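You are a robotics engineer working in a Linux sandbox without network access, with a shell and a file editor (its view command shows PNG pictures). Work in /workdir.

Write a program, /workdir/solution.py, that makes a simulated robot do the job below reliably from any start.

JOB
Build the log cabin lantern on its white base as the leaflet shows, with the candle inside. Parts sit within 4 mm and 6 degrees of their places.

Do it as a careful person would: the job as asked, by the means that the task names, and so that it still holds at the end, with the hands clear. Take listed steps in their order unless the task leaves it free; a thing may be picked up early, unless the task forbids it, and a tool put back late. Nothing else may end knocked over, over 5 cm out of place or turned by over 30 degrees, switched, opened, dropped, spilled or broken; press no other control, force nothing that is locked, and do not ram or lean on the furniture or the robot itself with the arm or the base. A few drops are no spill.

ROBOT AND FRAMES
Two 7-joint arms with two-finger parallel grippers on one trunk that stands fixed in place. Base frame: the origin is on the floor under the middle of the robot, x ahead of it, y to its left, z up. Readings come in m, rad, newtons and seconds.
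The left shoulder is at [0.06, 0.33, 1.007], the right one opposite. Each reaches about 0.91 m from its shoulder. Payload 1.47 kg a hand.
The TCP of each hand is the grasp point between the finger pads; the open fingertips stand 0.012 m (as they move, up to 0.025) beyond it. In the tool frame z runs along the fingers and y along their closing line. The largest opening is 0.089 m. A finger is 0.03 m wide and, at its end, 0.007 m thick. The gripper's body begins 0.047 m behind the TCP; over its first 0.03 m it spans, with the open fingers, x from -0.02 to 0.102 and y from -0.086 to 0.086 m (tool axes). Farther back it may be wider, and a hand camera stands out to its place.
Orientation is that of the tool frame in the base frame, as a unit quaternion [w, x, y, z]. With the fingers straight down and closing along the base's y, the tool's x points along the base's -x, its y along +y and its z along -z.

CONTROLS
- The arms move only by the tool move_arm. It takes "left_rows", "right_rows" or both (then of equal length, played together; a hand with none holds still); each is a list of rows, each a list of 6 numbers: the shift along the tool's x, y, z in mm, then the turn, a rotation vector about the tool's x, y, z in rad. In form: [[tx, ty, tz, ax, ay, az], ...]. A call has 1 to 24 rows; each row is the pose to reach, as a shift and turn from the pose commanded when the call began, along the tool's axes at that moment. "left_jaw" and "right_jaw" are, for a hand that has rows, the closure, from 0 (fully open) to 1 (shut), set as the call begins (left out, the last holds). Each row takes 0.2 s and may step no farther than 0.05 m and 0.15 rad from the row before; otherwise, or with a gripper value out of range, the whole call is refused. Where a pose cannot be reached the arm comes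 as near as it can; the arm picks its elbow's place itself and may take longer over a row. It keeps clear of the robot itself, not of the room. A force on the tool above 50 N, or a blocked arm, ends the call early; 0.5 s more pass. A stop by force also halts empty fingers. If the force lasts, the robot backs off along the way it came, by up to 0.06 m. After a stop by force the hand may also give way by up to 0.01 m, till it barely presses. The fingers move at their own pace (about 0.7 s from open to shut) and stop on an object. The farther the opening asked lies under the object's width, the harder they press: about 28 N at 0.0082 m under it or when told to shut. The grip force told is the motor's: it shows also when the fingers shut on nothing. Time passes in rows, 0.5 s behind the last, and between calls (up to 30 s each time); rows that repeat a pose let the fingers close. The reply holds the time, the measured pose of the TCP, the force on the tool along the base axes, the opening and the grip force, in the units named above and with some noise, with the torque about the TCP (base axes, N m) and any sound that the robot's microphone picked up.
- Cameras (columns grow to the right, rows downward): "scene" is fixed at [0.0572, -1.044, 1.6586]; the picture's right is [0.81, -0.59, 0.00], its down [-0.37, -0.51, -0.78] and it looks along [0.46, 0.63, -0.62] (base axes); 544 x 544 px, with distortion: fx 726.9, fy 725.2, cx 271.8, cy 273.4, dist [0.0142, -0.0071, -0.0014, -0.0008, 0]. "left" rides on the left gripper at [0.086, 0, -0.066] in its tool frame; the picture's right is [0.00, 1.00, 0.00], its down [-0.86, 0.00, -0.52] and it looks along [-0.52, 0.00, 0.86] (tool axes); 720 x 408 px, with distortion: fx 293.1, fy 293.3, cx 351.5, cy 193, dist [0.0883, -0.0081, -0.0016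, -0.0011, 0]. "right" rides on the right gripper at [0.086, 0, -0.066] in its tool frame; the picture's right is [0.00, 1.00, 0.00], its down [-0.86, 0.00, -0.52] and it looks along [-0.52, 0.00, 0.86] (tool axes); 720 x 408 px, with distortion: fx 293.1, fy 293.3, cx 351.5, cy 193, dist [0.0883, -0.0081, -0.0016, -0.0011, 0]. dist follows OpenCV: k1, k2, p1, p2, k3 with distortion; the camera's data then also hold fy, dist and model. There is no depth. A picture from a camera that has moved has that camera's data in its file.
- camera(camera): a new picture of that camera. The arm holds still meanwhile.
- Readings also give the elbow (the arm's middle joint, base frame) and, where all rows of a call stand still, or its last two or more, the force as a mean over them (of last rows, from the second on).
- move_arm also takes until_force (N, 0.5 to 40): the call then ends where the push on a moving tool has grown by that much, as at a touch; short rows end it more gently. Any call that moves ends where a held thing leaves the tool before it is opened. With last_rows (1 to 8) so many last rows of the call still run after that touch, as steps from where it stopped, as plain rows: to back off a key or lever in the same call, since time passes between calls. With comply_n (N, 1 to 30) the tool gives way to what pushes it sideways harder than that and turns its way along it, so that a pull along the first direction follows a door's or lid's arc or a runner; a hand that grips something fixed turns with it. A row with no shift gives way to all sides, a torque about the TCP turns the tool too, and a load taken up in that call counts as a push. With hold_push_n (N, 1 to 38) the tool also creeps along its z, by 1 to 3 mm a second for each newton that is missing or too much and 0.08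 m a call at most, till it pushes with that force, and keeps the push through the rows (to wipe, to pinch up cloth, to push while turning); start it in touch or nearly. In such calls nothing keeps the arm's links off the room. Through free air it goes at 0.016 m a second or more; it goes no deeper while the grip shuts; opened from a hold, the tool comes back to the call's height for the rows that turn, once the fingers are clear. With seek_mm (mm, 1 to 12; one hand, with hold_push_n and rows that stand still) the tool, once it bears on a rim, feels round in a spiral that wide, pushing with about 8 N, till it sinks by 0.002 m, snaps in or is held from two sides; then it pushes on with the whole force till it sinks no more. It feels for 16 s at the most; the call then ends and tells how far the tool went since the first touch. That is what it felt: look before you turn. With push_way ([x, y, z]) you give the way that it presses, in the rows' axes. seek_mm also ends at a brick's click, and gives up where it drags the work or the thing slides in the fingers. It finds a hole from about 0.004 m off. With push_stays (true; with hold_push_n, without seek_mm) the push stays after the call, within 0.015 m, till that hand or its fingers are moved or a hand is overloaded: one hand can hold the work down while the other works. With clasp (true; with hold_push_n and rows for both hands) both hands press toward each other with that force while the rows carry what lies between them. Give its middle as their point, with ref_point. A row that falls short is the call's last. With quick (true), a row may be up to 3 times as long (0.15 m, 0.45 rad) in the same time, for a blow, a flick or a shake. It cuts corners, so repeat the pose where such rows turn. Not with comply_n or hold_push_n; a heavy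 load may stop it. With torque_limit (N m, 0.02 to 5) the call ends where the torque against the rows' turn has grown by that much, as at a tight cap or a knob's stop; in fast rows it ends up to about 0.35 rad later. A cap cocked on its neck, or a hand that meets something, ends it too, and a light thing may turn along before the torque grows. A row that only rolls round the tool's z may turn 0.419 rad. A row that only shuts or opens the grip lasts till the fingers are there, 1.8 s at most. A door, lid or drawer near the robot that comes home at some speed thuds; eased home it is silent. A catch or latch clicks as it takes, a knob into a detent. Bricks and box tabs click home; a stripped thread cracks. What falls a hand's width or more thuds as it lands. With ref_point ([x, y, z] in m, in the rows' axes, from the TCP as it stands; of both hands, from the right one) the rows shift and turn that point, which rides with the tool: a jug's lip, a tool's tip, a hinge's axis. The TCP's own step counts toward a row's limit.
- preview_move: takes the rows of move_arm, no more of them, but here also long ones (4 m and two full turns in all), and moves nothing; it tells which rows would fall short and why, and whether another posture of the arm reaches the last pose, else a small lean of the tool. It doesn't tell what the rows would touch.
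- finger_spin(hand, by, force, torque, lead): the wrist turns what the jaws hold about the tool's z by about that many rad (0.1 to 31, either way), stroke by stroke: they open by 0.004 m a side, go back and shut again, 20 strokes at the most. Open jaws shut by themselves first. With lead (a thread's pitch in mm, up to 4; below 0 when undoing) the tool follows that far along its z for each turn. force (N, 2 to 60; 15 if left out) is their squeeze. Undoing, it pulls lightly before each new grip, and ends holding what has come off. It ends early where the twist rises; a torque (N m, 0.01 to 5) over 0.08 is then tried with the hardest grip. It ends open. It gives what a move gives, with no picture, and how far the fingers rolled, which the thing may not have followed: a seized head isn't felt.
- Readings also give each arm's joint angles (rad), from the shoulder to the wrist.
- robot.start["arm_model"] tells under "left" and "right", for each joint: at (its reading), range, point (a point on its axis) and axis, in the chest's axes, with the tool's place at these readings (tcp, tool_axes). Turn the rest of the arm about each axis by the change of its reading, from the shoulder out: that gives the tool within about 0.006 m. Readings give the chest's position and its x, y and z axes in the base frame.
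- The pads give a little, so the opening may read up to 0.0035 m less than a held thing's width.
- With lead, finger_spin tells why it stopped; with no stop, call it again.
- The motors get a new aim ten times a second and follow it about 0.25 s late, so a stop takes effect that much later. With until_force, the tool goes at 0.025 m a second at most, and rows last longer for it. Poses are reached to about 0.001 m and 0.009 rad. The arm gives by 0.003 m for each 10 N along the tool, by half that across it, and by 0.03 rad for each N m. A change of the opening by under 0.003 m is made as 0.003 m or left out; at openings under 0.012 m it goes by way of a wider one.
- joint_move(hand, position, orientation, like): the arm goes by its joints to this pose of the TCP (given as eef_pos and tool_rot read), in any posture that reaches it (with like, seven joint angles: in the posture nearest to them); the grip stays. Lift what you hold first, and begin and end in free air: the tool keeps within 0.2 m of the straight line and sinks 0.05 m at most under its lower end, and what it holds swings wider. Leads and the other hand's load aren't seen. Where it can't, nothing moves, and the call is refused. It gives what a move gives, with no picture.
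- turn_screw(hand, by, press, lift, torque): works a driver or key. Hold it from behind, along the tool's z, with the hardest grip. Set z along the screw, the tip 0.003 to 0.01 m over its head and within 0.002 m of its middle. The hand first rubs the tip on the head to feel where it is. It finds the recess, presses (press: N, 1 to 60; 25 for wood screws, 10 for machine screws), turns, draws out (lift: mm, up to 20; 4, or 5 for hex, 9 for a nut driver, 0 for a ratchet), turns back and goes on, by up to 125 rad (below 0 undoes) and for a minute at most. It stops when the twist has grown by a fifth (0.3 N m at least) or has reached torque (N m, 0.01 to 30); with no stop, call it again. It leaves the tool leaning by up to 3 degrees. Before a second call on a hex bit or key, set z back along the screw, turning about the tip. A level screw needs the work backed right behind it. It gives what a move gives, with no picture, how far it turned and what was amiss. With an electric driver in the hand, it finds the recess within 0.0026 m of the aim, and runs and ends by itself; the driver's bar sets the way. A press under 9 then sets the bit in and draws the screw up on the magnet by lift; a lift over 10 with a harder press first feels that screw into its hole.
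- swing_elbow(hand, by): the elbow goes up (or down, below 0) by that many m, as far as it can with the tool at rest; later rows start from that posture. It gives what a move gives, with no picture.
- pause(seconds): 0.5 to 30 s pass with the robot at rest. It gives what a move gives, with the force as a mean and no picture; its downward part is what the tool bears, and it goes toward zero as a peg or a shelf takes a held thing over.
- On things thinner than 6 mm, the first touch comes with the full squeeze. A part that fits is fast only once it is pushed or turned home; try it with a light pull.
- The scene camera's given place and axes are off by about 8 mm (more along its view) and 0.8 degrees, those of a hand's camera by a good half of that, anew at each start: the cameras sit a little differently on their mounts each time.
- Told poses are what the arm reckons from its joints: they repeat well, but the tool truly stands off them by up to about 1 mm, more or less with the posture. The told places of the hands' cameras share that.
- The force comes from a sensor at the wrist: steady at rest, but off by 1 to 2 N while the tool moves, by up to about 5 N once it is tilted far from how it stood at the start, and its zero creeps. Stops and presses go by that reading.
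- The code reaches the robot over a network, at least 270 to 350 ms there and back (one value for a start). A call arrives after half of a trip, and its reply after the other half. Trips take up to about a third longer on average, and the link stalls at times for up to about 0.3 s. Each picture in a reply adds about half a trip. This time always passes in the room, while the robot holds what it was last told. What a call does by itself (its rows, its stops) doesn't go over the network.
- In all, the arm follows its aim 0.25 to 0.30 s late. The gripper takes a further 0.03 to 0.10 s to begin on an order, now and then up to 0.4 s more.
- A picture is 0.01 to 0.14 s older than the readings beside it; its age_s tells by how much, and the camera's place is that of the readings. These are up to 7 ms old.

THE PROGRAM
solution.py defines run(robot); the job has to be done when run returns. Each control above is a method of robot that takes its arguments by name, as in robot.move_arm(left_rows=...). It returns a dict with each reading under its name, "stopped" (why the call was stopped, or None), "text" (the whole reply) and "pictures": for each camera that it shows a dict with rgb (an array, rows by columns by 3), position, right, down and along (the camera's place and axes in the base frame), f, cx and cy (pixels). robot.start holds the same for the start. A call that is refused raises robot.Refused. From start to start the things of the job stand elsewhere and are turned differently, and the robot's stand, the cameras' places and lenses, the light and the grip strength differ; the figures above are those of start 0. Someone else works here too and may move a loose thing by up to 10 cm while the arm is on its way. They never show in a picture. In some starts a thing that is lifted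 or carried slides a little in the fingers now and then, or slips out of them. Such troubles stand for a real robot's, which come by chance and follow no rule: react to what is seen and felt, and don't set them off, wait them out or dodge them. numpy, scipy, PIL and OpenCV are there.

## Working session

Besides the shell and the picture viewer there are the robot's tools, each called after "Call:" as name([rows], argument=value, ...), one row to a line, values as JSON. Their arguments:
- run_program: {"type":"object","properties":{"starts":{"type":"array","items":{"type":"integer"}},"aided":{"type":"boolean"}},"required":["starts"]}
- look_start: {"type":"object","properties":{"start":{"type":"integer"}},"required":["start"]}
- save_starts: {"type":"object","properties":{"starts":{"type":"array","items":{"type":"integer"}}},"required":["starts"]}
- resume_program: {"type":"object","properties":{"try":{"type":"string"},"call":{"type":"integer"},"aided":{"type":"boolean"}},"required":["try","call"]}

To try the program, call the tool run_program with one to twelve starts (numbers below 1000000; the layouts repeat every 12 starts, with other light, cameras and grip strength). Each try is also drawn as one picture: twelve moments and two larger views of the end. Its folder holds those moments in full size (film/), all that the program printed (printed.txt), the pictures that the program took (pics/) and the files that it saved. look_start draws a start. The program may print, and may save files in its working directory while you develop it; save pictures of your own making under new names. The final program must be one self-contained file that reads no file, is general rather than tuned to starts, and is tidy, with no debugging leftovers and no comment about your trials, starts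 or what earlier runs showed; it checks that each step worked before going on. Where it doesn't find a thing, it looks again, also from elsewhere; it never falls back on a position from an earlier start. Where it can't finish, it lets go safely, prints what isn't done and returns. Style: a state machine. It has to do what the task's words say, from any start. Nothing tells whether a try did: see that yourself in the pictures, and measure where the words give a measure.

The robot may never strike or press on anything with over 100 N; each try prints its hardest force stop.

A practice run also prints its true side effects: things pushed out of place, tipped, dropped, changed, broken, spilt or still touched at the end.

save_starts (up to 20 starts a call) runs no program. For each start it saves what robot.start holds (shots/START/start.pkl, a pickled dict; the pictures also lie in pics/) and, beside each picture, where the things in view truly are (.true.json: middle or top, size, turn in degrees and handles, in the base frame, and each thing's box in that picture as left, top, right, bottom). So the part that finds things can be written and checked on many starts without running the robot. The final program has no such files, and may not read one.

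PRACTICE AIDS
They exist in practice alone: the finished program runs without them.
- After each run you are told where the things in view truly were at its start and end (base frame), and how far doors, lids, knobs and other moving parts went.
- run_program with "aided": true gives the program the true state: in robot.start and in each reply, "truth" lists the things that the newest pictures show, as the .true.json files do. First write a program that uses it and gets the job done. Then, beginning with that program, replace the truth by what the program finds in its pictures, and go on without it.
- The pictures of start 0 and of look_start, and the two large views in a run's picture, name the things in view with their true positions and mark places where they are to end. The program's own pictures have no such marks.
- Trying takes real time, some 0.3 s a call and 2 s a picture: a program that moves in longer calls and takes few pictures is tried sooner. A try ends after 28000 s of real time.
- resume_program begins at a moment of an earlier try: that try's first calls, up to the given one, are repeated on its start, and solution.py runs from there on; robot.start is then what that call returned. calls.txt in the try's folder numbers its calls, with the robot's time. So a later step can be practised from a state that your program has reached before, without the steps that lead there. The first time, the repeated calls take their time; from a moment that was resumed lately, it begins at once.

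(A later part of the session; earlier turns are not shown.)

View /workdir/w/a.png

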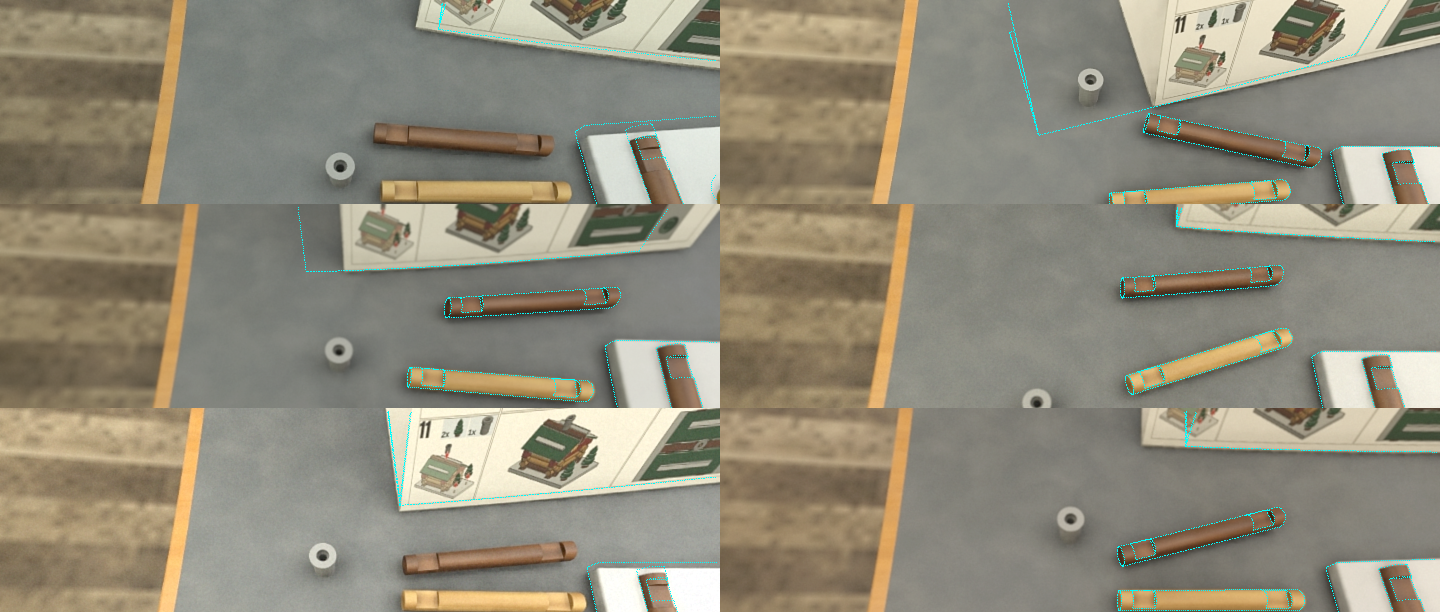

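```bash
cd /workdir && ls -la . src w && wc -l src/*.py && cat src/a_geometry.py
```

```text
.:
total 48
drwxr-xr-x  8 agent agent  4096 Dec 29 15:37 .
drwxr-xr-x 22 root  root   4096 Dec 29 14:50 ..
drwxr-xr-x  2 agent agent  4096 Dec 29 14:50 pics
drwxr-xr-x 22 agent agent  4096 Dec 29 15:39 runs
drwxr-xr-x 14 agent agent  4096 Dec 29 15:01 shots
-rw-r--r--  1 agent agent 14512 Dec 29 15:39 solution.py
drwxr-xr-x  2 agent agent  4096 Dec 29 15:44 src
drwxr-xr-x  3 agent agent  4096 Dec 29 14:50 start0
drwxr-xr-x  2 agent agent  4096 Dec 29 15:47 w

src:
total 60
drwxr-xr-x 2 agent agent  4096 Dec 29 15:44 .
drwxr-xr-x 8 agent agent  4096 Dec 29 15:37 ..
-rw-r--r-- 1 agent agent  8644 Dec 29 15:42 a_geometry.py
-rw-r--r-- 1 agent agent  5449 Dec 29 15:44 b_parts.py
-rw-r--r-- 1 agent agent  6365 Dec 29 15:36 d_chain.py
-rw-r--r-- 1 agent agent 11827 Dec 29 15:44 e_picture.py
-rw-r--r-- 1 agent agent 11957 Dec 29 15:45 f_search.py

w:
total 16020
drwxr-xr-x 2 agent agent    4096 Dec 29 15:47 .
drwxr-xr-x 8 agent agent    4096 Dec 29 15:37 ..
-rw-r--r-- 1 agent agent 1166393 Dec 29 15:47 a.png
-rw-r--r-- 1 agent agent 5280522 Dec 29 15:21 b.png
-rw-r--r-- 1 agent agent 1316259 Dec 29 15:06 c.png
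-rw-r--r-- 1 agent agent    5273 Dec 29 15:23 cal7.pkl
-rw-r--r-- 1 agent agent   10950 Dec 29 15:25 cal7b.pkl
-rw-r--r-- 1 agent agent   10943 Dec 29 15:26 cal7c.pkl
-rw-r--r-- 1 agent agent   10973 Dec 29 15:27 cal7d.pkl
-rw-r--r-- 1 agent agent 2583280 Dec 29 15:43 col.pkl
-rw-r--r-- 1 agent agent    2215 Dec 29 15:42 dev.py
-rw-r--r-- 1 agent agent    7172 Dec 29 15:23 fit0.py
-rw-r--r-- 1 agent agent     420 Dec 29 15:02 geo.py
-rw-r--r-- 1 agent agent     857 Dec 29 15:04 kin0.py
-rw-r--r-- 1 agent agent    2145 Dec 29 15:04 lib0.py
-rw-r--r-- 1 agent agent 2902309 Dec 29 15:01 m0.png
-rw-r--r-- 1 agent agent 2892125 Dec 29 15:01 m1.png
-rw-r--r-- 1 agent agent     670 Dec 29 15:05 mont.py
-rw-r--r-- 1 agent agent     992 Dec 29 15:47 o2.txt
-rw-r--r-- 1 agent agent    4237 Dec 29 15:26 shapes_fit.py
-rw-r--r-- 1 agent agent   51119 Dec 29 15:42 sur.pkl
-rw-r--r-- 1 agent agent   31790 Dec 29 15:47 sur_12.pkl
-rw-r--r-- 1 agent agent   28472 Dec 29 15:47 sur_18.pkl
-rw-r--r-- 1 agent agent     851 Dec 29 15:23 t1.py
-rw-r--r-- 1 agent agent    2111 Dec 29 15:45 t10.py
-rw-r--r-- 1 agent agent    1226 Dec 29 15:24 t2.py
-rw-r--r-- 1 agent agent    2716 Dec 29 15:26 t3.py
-rw-r--r-- 1 agent agent    1532 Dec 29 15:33 t4.py
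-rw-r--r-- 1 agent agent    1124 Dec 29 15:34 t5.py
-rw-r--r-- 1 agent agent     715 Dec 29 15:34 t6.py
-rw-r--r-- 1 agent agent    1190 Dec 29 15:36 t7.py
-rw-r--r-- 1 agent agent     910 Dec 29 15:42 t8.py
-rw-r--r-- 1 agent agent    1510 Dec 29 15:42 t9.py
  216 src/a_geometry.py
  127 src/b_parts.py
  114 src/d_chain.py
  209 src/e_picture.py
  221 src/f_search.py
  887 total
import itertools
from dataclasses import dataclass
from functools import cached_property, lru_cache

import cv2
import numpy as np
from scipy import ndimage
from scipy.spatial import ConvexHull
from scipy.spatial.transform import Rotation

# --------------------------------------------------------------------------------------
# Poses (4 x 4 matrices; all lengths in this program are in mm)
# --------------------------------------------------------------------------------------

EX, EY, EZ = np.eye(3)


def unit(v):
    return v / np.maximum(np.linalg.norm(v, axis=-1, keepdims=True), 1e-12)


def pose(position=(0, 0, 0), rotation=None):
    result = np.eye(4)
    result[:3, 3] = position
    if rotation is not None:
        result[:3, :3] = rotation
    return result


def turn(axis, degrees):
    return pose(rotation=cv2.Rodrigues(np.radians(degrees) * np.asarray(axis, float))[0])


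def inverse(t):
    return pose(-t[:3, :3].T @ t[:3, 3], t[:3, :3].T)


def apply(t, points):
    return points @ t[:3, :3].T + t[:3, 3]


def to_twist(t):
    """A pose as its shift (mm) and its rotation vector (rad)."""
    return np.r_[t[:3, 3], Rotation.from_matrix(t[:3, :3]).as_rotvec()]


def from_twist(twist):
    return pose(twist[:3], cv2.Rodrigues(np.array(twist[3:], float))[0])


def from_twists(twists):
    result = np.tile(np.eye(4), (len(twists), 1, 1))
    result[:, :3, :3], result[:, :3, 3] = Rotation.from_rotvec(twists[:, 3:]).as_matrix(), twists[:, :3]
    return result


def spread(shift, degrees):
    """Sizes of a twist's six parts, from mm and degrees (one number or three of each)."""
    return np.r_[np.broadcast_to(shift, 3), np.radians(np.broadcast_to(degrees, 3))]


def between(a, b, share):
    return a @ from_twist(share * to_twist(inverse(a) @ b))


def apart(a, b):
    """Distance (mm) and angle (degrees) between two poses."""
    cosine = (np.sum(a[:3, :3] * b[:3, :3]) - 1) / 2
    return np.linalg.norm(a[:3, 3] - b[:3, 3]), np.degrees(np.arccos(np.clip(cosine, -1, 1)))


def shifted(t, by):
    return pose(by) @ t


def heading(t):
    return np.degrees(np.arctan2(t[1, 0], t[0, 0]))


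# --------------------------------------------------------------------------------------
# Shapes: unions of convex solids, with the edges that a camera can see on them
# --------------------------------------------------------------------------------------


class Solid:
    """The convex hull of some points, in one colour."""

    def __init__(self, points, colour):
        points = np.asarray(points, float)
        hull = ConvexHull(points)
        _, first, face = np.unique(np.round(hull.equations, 4) + 0.0, axis=0,
                                   return_index=True, return_inverse=True)
        face = face.ravel()
        self.colour = colour
        self.corners = points[hull.vertices]
        self.normals, self.offsets = hull.equations[first, :3], hull.equations[first, 3]
        self.middle = (self.corners.min(0) + self.corners.max(0)) / 2
        self.radius = np.linalg.norm(self.corners - self.middle, axis=1).max()
        self._points, self._hull, self._face = points, hull, face

    def edges(self):
        """Each edge's two ends and the normals of the two faces that meet there."""
        hull, face = self._hull, self._face
        return [(*self._points[np.delete(hull.simplices[i], k)], *self.normals[face[[i, j]]])
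                for i, beside in enumerate(hull.neighbors) for k, j in enumerate(beside)
                if j > i and face[i] != face[j]]

    def scatter(self, area, chance):
        """Points all over the surface, one for each such area, beside their normals."""
        a, b, c = self._points[self._hull.simplices].transpose(1, 0, 2)
        sizes = np.linalg.norm(np.cross(b - a, c - a), axis=1) / 2
        i = np.searchsorted(np.cumsum(sizes), np.arange(area / 2, sizes.sum(), area))
        u, v = np.sort(chance.random((2, len(i), 1)), axis=0)
        return np.c_[u * a[i] + (v - u) * b[i] + (1 - v) * c[i], self.normals[self._face[i]]]

    def distance(self, points):
        """Signed distance of points from the solid (a little short beside its edges)."""
        return (points @ self.normals.T + self.offsets).max(-1)

    def entry(self, eye, rays, skin=0.0):
        """Where each ray from the eye enters the solid, in ray lengths (inf where it misses)."""
        rate = rays @ self.normals.T
        rate[np.abs(rate) < 1e-9] = 1e-9
        cut = -(self.normals @ eye + self.offsets - skin) / rate
        near = np.where(rate < 0, cut, -np.inf).max(1)
        far = np.where(rate > 0, cut, np.inf).min(1)
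        return np.where((near < far) & (far > 0), near, np.inf)


class Shape:
    """Solids, and marks (closed lines on a face, each with that face's normal).

    Its edge points and skin points are shuffled, so the first few of them are a fair sample.
    """

    SPACING = 2.0
    SHARP = np.cos(np.radians(35))

    def __init__(self, solids, marks=()):
        self.solids = solids
        self.corners = np.vstack([s.corners for s in solids])
        self.middle = (self.corners.min(0) + self.corners.max(0)) / 2
        self.radius = np.linalg.norm(self.corners - self.middle, axis=1).max()
        rows = [self._true_edges(solid) for solid in solids]
        for line, normal in marks:
            samples = self._sample([(a, b, normal, normal) for a, b in zip(line, np.roll(line, 1, 0))])
            rows.append(np.c_[samples, np.ones(len(samples))])
        chance = np.random.default_rng(0)
        rows = chance.permutation(np.vstack(rows))
        self.points, self.tangents, self.left, self.right = np.split(rows[:, :12], 4, axis=1)
        self.sharp = rows[:, 12] > 0
        rows = []
        for solid in solids:
            skin = solid.scatter(max(3, self.radius / 10), chance)
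            bare = self.distance(skin[:, :3] + 0.3 * skin[:, 3:]) > 0.1
            rows.append(np.c_[skin, np.full(len(skin), solid.colour)][bare])
        rows = chance.permutation(np.vstack(rows))
        self.skin, self.facing, self.colours = rows[:, :3], rows[:, 3:6], rows[:, 6].astype(int)
        self.colour = np.bincount(self.colours).argmax()
        self.cloud = np.vstack([self.corners, self.points[self.sharp][::2], self.skin[::2]])

    def _sample(self, edges):
        rows = []
        for a, b, left, right in edges:
            count = max(1, round(np.linalg.norm(b - a) / self.SPACING))
            points = a + np.outer((np.arange(count) + 0.5) / count, b - a)
            rows.append(np.c_[points, np.tile(np.r_[unit(b - a), left, right], (count, 1))])
        return np.vstack(rows)

    def _true_edges(self, solid):
        """The solid's edges, less those that a neighbour buries or continues flush."""
        rows = self._sample(solid.edges())
        points, left, right = rows[:, :3], rows[:, 6:9], rows[:, 9:12]
        sharp = np.sum(left * right, 1) < self.SHARP
        others = [s for s in self.solids if s is not solid]
        kin = [s for s in others if s.colour == solid.colour]

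        def filled(way, among):
            probes = points + 0.25 * unit(way)
            return np.any([s.distance(probes) < 0 for s in among] + [np.zeros(len(points), bool)], axis=0)

        outside = filled(left + right, others)
        flush = (filled(left - 0.4 * right, kin) | filled(right - 0.4 * left, kin)) & ~outside
        buried = filled(left - right, others) & filled(right - left, others) & outside
        keep = np.where(sharp, ~flush & ~buried, ~outside)
        return np.c_[rows, sharp][keep]

    def distance(self, points):
        return np.min([s.distance(points) for s in self.solids], axis=0)


def box(x, y, z):
    return np.array(list(itertools.product(x, y, z)), float)


def rounded_box(x, y, z, radius):
    angles = np.radians([0, 30, 60, 90])
    ball = radius * np.array([(np.cos(a) * np.cos(b), np.sin(a) * np.cos(b), np.sin(b))
                              for a in angles for b in angles[:3]] + [(0, 0, 1)])
    signs = box(*[(-1, 1)] * 3)
    return np.vstack([corner + sign * (ball - radius) for corner, sign in zip(box(x, y, z), signs)])


def circle(radius, z, at=(0, 0), sides=32):
    a = np.arange(sides) * 2 * np.pi / sides
    return np.c_[at[0] + radius * np.cos(a), at[1] + radius * np.sin(a), np.full(sides, z)]


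def turned(profile, at=(0, 0), sides=32):
    """Points of a round body from its (radius, z) profile."""
    return np.vstack([circle(radius, z, at, sides) for radius, z in profile])


def prism(profile, half):
    """Points of a slab with this (x, z) profile."""
    return np.array([(x, y, z) for x, z in profile for y in (-half, half)], float)
```

```bash
cd /workdir && cat src/b_parts.py src/d_chain.py
```

```text
# --------------------------------------------------------------------------------------
# The kit. A part's frame lies at the middle of its underside, x along its length, z up
# --------------------------------------------------------------------------------------

MAT, WHITE, PALE, DARK, RED, GREEN, CREAM, GREY, BLACK = range(9)

COURSE = 10.8
LOG_RADIUS = 11.4
CABIN = pose((-25, 0, 16))


def log_solids(length, notches, colour, place, low=-COURSE, high=COURSE):
    cuts = [-length / 2, *(n + side * 12.15 for n in (-notches, notches) for side in (-1, 1)), length / 2]
    solids = []
    for i, ends in enumerate(zip(cuts, cuts[1:])):
        bottom, top = (max(low, -COURSE / 2), COURSE / 2) if i % 2 else (low, high)
        angles = np.linspace(*np.arcsin(np.array([bottom, top]) / LOG_RADIUS), int((top - bottom) / 1.6) + 2)
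        points = [(x, side * LOG_RADIUS * np.cos(a), LOG_RADIUS * np.sin(a))
                  for x in ends for side in (-1, 1) for a in angles]
        solids.append(Solid(apply(place, np.array(points)), colour))
    return solids


def peg(at, z):
    return Solid(turned([(4, z), (4, z + 12), (2.5, z + 14)], at, 16), PALE)


def base_shape():
    solids = [Solid(rounded_box((-145, 145), (-84.8, 84.8), (0, 16), 3), WHITE),
              Solid(apply(CABIN, turned([(23.1, 0), (23.1, 4.8)])), WHITE)]
    for side in (-1, 1):
        solids += log_solids(150, 50, DARK, CABIN @ pose((70 * side, 0, 0)) @ turn(EZ, 90), 0, 10.5)
        solids.append(peg((115, 48 * side), 16))
    return Shape(solids, [(apply(CABIN, circle(20.6, 4.8)), EZ)])


def gable_shape():
    profiles = [[(-37.75, 0), (37.75, 0), (-37.75, 5.4), (37.75, 5.4)],
                [(-9.6, 5.4), (9.6, 5.4), (-9.6, 54.6), (9.6, 54.6)]]
    for half in ([(62.25, 0), (86, 0), (62.25, 5.4), (86, 5.4)],
                 [(9.6, 5.4), (80, 5.4), (80, 20.5), (9.6, 66.3)],
                 [(80, 5.4), (86, 5.4), (86, 24.8), (83.3, 26.4), (80, 20.5)]):
        profiles += [half, [(-x, z) for x, z in half]]
    window = np.array([(-13.1, 0, 17.3), (13.1, 0, 17.3), (13.1, 0, 43.5), (-13.1, 0, 43.5)])
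    return Shape([Solid(prism(profile, 11.1), RED) for profile in profiles],
                 [(window + 11.1 * side * EY, side * EY) for side in (-1, 1)])


def ridge_shape():
    blocks = [box((-97.8, 97.8), (-9, 9), (3.2, 25.3))]
    blocks += [box(x, (-9, 9), (0, 3.2)) for x in ((-97.8, -82.5), (-57.5, 57.5), (82.5, 97.8))]
    return Shape([Solid(block, DARK) for block in blocks] + [peg((0, 0), 25.3)])


def board_shape():
    cleat = prism([(46, 0), (56.5, 0), (57.5, 7.1), (46, 7.1)], 22)
    return Shape([Solid(box((-99.9, 99.9), (-40.2, 40.2), (7.1, 12.7)), GREEN),
                  Solid(rounded_box((-69.8, 69.8), (-7, 7), (10.7, 23), 1.5), WHITE),
                  Solid(cleat, PALE), Solid(cleat * [-1, 1, 1], PALE)])


def tree_shape():
    tiers = ([(21, 16), (21, 25), (14, 32)], [(14, 32), (17, 36), (17, 45), (11, 53)],
             [(11, 53), (13, 56), (13, 63), (1.2, 82)])
    return Shape([Solid(turned([(13, 0), (13, 16)]), DARK)] + [Solid(turned(tier), GREEN) for tier in tiers])


def leaflet_shape():
    sheet = apply(turn(EY, 30), box((0, 3), (-210, 210), (0, 297)))
    return Shape([Solid(sheet, CREAM), Solid(box((5, 150), (-210, 210), (0, 3)), CREAM)])


@lru_cache(maxsize=None)
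def shape_of(kind):
    axis = pose((0, 0, COURSE))
    return {
        "base": base_shape, "gable": gable_shape, "ridge": ridge_shape, "board": board_shape,
        "tree": tree_shape, "leaflet": leaflet_shape,
        "dark log": lambda: Shape(log_solids(189.8, 70, DARK, axis)),
        "pale log": lambda: Shape(log_solids(189.8, 70, PALE, axis)),
        "short log": lambda: Shape(log_solids(149.8, 50, PALE, axis)),
        "candle": lambda: Shape([Solid(turned([(19, 0), (19, 18)]), CREAM),
                                 Solid(turned([(2, 18), (4.5, 24), (1, 36)], sides=12), PALE)]),
        "chimney": lambda: Shape([Solid(turned([(12, 0), (12, 30)]), GREY),
                                  Solid(turned([(14.3, 30), (14.3, 36)]), GREY)], [(circle(7, 36), EZ)]),
    }[kind]()


@lru_cache(maxsize=None)
def rests_of(kind):
    """The ways in which a part can lie on a level top, as poses over that top."""
    shape = shape_of(kind)
    hull, centre = Solid(shape.corners, MAT), shape.skin.mean(0)
    heights = -(hull.normals @ centre + hull.offsets)
    steady = hull.distance(centre + heights[:, None] * hull.normals) < 0.05
    return np.array([pose(height * EZ, Rotation.align_vectors([-EZ], [normal])[0].as_matrix()) @ pose(-centre)
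                     for normal, height in zip(hull.normals[steady], heights[steady])])


class Guess:
    """A pose that pictures can improve, kept relative to whatever carries it."""

    def __init__(self, local=np.eye(4), carrier=None):
        self.local, self.carrier = local, carrier

    @property
    def pose(self):
        return self.local if self.carrier is None else self.carrier.pose @ self.local

    def put(self, place):
        self.local = place if self.carrier is None else inverse(self.carrier.pose) @ place

    def ride(self, carrier):
        place, self.carrier = self.pose, carrier
        self.put(place)


class Thing(Guess):
    def __init__(self, kind, place):
        super().__init__(place)
        self.kind, self.shape = kind, shape_of(kind)

    @property
    def middle(self):
        return apply(self.pose, self.shape.middle)


# --------------------------------------------------------------------------------------
# The robot's body: the hand's solids and the postures of an arm
# --------------------------------------------------------------------------------------

WIDEST = 88.8
CAMERA = pose((86, 0, -66)) @ turn(EY, -31.08) @ turn(EZ, 90)


def fingertip(opening):
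    """How far the fingertips stand beyond the TCP; the fingers swing on links."""
    return np.sqrt(64.7 ** 2 - (opening / 2 - 5.5) ** 2) - 39.7


@lru_cache(maxsize=None)
def hand_solids(opening):
    """The hand in the tool frame; the fingers' six solids come first."""
    tip, y = fingertip(opening), opening / 2
    link = [(y + 2, tip - 38), (y + 17, tip - 43), (y + 36, tip - 57),
            (y + 52 - opening / 10, tip - 62 - opening / 5), (50, -90), (min(y + 2, 20), -52)]
    finger = [box((-15, 15), (y, y + 7), (tip - 40, tip)),
              box((-9, 9), (y + 7, y + 12.5), (tip - 42, tip - 9)),
              np.array([(x, y, z) for x in (-14, 14) for y, z in link])]
    body = np.vstack([box((-x, x), (-y, y), [z]) for x, y, z in
                      ((22, 42, -47), (28, 53, -60), (35, 53, -120), (39, 44, -160))])
    camera = apply(CAMERA, box((-15, 15), (-15, 15), (-31, 0)))
    bracket = np.vstack([box((28, 40), (-8, 8), (-135, -112)), box((80, 90), (-8, 8), (-95, -84))])
    return [Solid(points, BLACK) for points in
            [part * [1, side, 1] for part in finger for side in (-1, 1)]
            + [body, camera, bracket, box((-57, -28), (-18, 18), (-127, -78)),
               turned([(53, -160), (48, -297)], sides=10)]]


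def about_axis(axis, angles):
    return Rotation.from_rotvec(np.outer(angles, axis)).as_matrix()


class Chain:
    """An arm whose joints, at zero readings, alternate between the chest's z and y axes."""

    def __init__(self, model, chest, side):
        self.range, self.side = np.array(model["range"]), side
        self.points, self.axes, carry = [], [], chest
        for point, axis, reading in zip(1000 * np.array(model["point"]), model["axis"], model["at"]):
            self.points.append(apply(carry, point))
            self.axes.append(carry[:3, :3] @ unit(np.array(axis)))
            carry = carry @ pose(point) @ turn(axis, -np.degrees(reading)) @ pose(-point)
        self.tool = carry @ pose(1000 * np.array(model["tcp"]), np.array(model["tool_axes"]).T)
        self.signs = np.sign(np.sum(self.axes, axis=1))
        self.shoulder = self.points[1]
        self.upper, self.fore = self.points[3] - self.shoulder, self.points[5] - self.points[3]
        self.wrist = apply(inverse(self.tool), self.points[5])
        self.length = np.linalg.norm(self.upper) + np.linalg.norm(self.fore)

    def place(self, joints):
        """The tool's pose, the elbow and the wrist at these joint angles."""
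        carry, points = np.eye(4), []
        for point, axis, angle in zip(self.points, self.axes, joints):
            points.append(apply(carry, point))
            carry = carry @ pose(point) @ turn(axis, np.degrees(angle)) @ pose(-point)
        return carry @ self.tool, points[3], points[5]

    def spare(self, tools):
        """About how much farther the arm could stretch than these tool poses need."""
        way = tools[..., :3, 3] + self.wrist[2] * tools[..., :3, 2] - self.shoulder
        along = np.sum(way * tools[..., :3, 2], -1)
        across = np.sqrt(np.maximum(np.sum(way * way, -1) - along ** 2, 0))
        return self.length - np.hypot(along, across - np.hypot(*self.wrist[:2]))

    def postures(self, tool):
        """Joint angles that reach the pose, with each one's elbow swing and spare length."""
        last = np.tile(np.radians(np.arange(-168, 168.1, 1.5)), 2)
        branch = np.repeat([-1, 1], len(last) // 2)
        hand = tool[:3, :3] @ self.tool[:3, :3].T @ about_axis(EZ, -last)
        way = tool[:3, 3] + hand @ (self.points[5] - self.tool[:3, 3]) - self.shoulder
        span, line = np.linalg.norm(way, axis=1), unit(way)
        a, b = np.linalg.norm(self.upper), np.linalg.norm(self.fore)
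        bend = np.arccos(np.clip((span ** 2 - a * a - b * b) / (2 * a * b), -1, 1))
        elbow = bend + np.arctan2(*self.upper[::2]) - np.arctan2(*self.fore[::2])
        slant = np.arctan2(*self.upper[::2]) + np.arctan2(b * np.sin(bend), a + b * np.cos(bend))
        hinge = hand[:, :, 1]
        share = np.sum(hinge * line, 1)
        across = hinge - share[:, None] * line
        cosine = -share / np.tan(elbow - slant) / np.maximum(np.linalg.norm(across, axis=1), 1e-9)
        sine = branch * np.sqrt(np.maximum(1 - cosine ** 2, 0))
        inward = cosine[:, None] * unit(across) + sine[:, None] * np.cross(line, unit(across))
        upper = np.stack([inward, np.cross(line, inward), line], 2) @ about_axis(EY, -slant)
        wrist = (upper @ about_axis(EY, elbow)).transpose(0, 2, 1) @ hand
        joints = self.signs * np.c_[
            np.arctan2(upper[:, 1, 2], upper[:, 0, 2]), np.arccos(np.clip(upper[:, 2, 2], -1, 1)),
            np.arctan2(upper[:, 2, 1], -upper[:, 2, 0]), elbow, np.arctan2(-wrist[:, 0, 1], wrist[:, 1, 1]),
            np.arctan2(-wrist[:, 2, 0], wrist[:, 2, 2]), last]
        outward = self.side * unit(np.cross(EZ, line))
        swing = np.degrees(np.arctan2(-np.sum(inward * outward, 1), -inward[:, 2] / np.hypot(*line.T[:2])))
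        real = (np.abs(cosine) <= 1) & (span < self.length - 3)
        real &= np.all((joints > self.range[:, 0] + 0.1) & (joints < self.range[:, 1] - 0.1), axis=1)
        return joints[real], swing[real], (self.length - span)[real]

    def posture(self, tool):
        """The easiest posture for the pose and its strain; (None, inf) where there is none."""
        joints, swing, spare = self.postures(tool)
        if not len(joints):
            return None, np.inf
        margin = np.minimum(joints - self.range[:, 0], self.range[:, 1] - joints)
        strain = ((swing - 30) / 50) ** 2 + stretch(spare) + (np.maximum(0.6 - margin, 0) ** 2).sum(1) * 8
        strain += 15 * np.maximum(0.5 - joints[:, 5], 0) ** 2 + 4 * np.maximum(0.4 - joints[:, 1], 0) ** 2
        strain += np.maximum(np.abs(joints[:, 4]) - 1.8, 0) ** 2
        return joints[strain.argmin()], strain.min()


def stretch(spare):
    """The strain of an arm that has so little length to spare."""
    return (np.maximum(30 - spare, 0) / 14) ** 2
```

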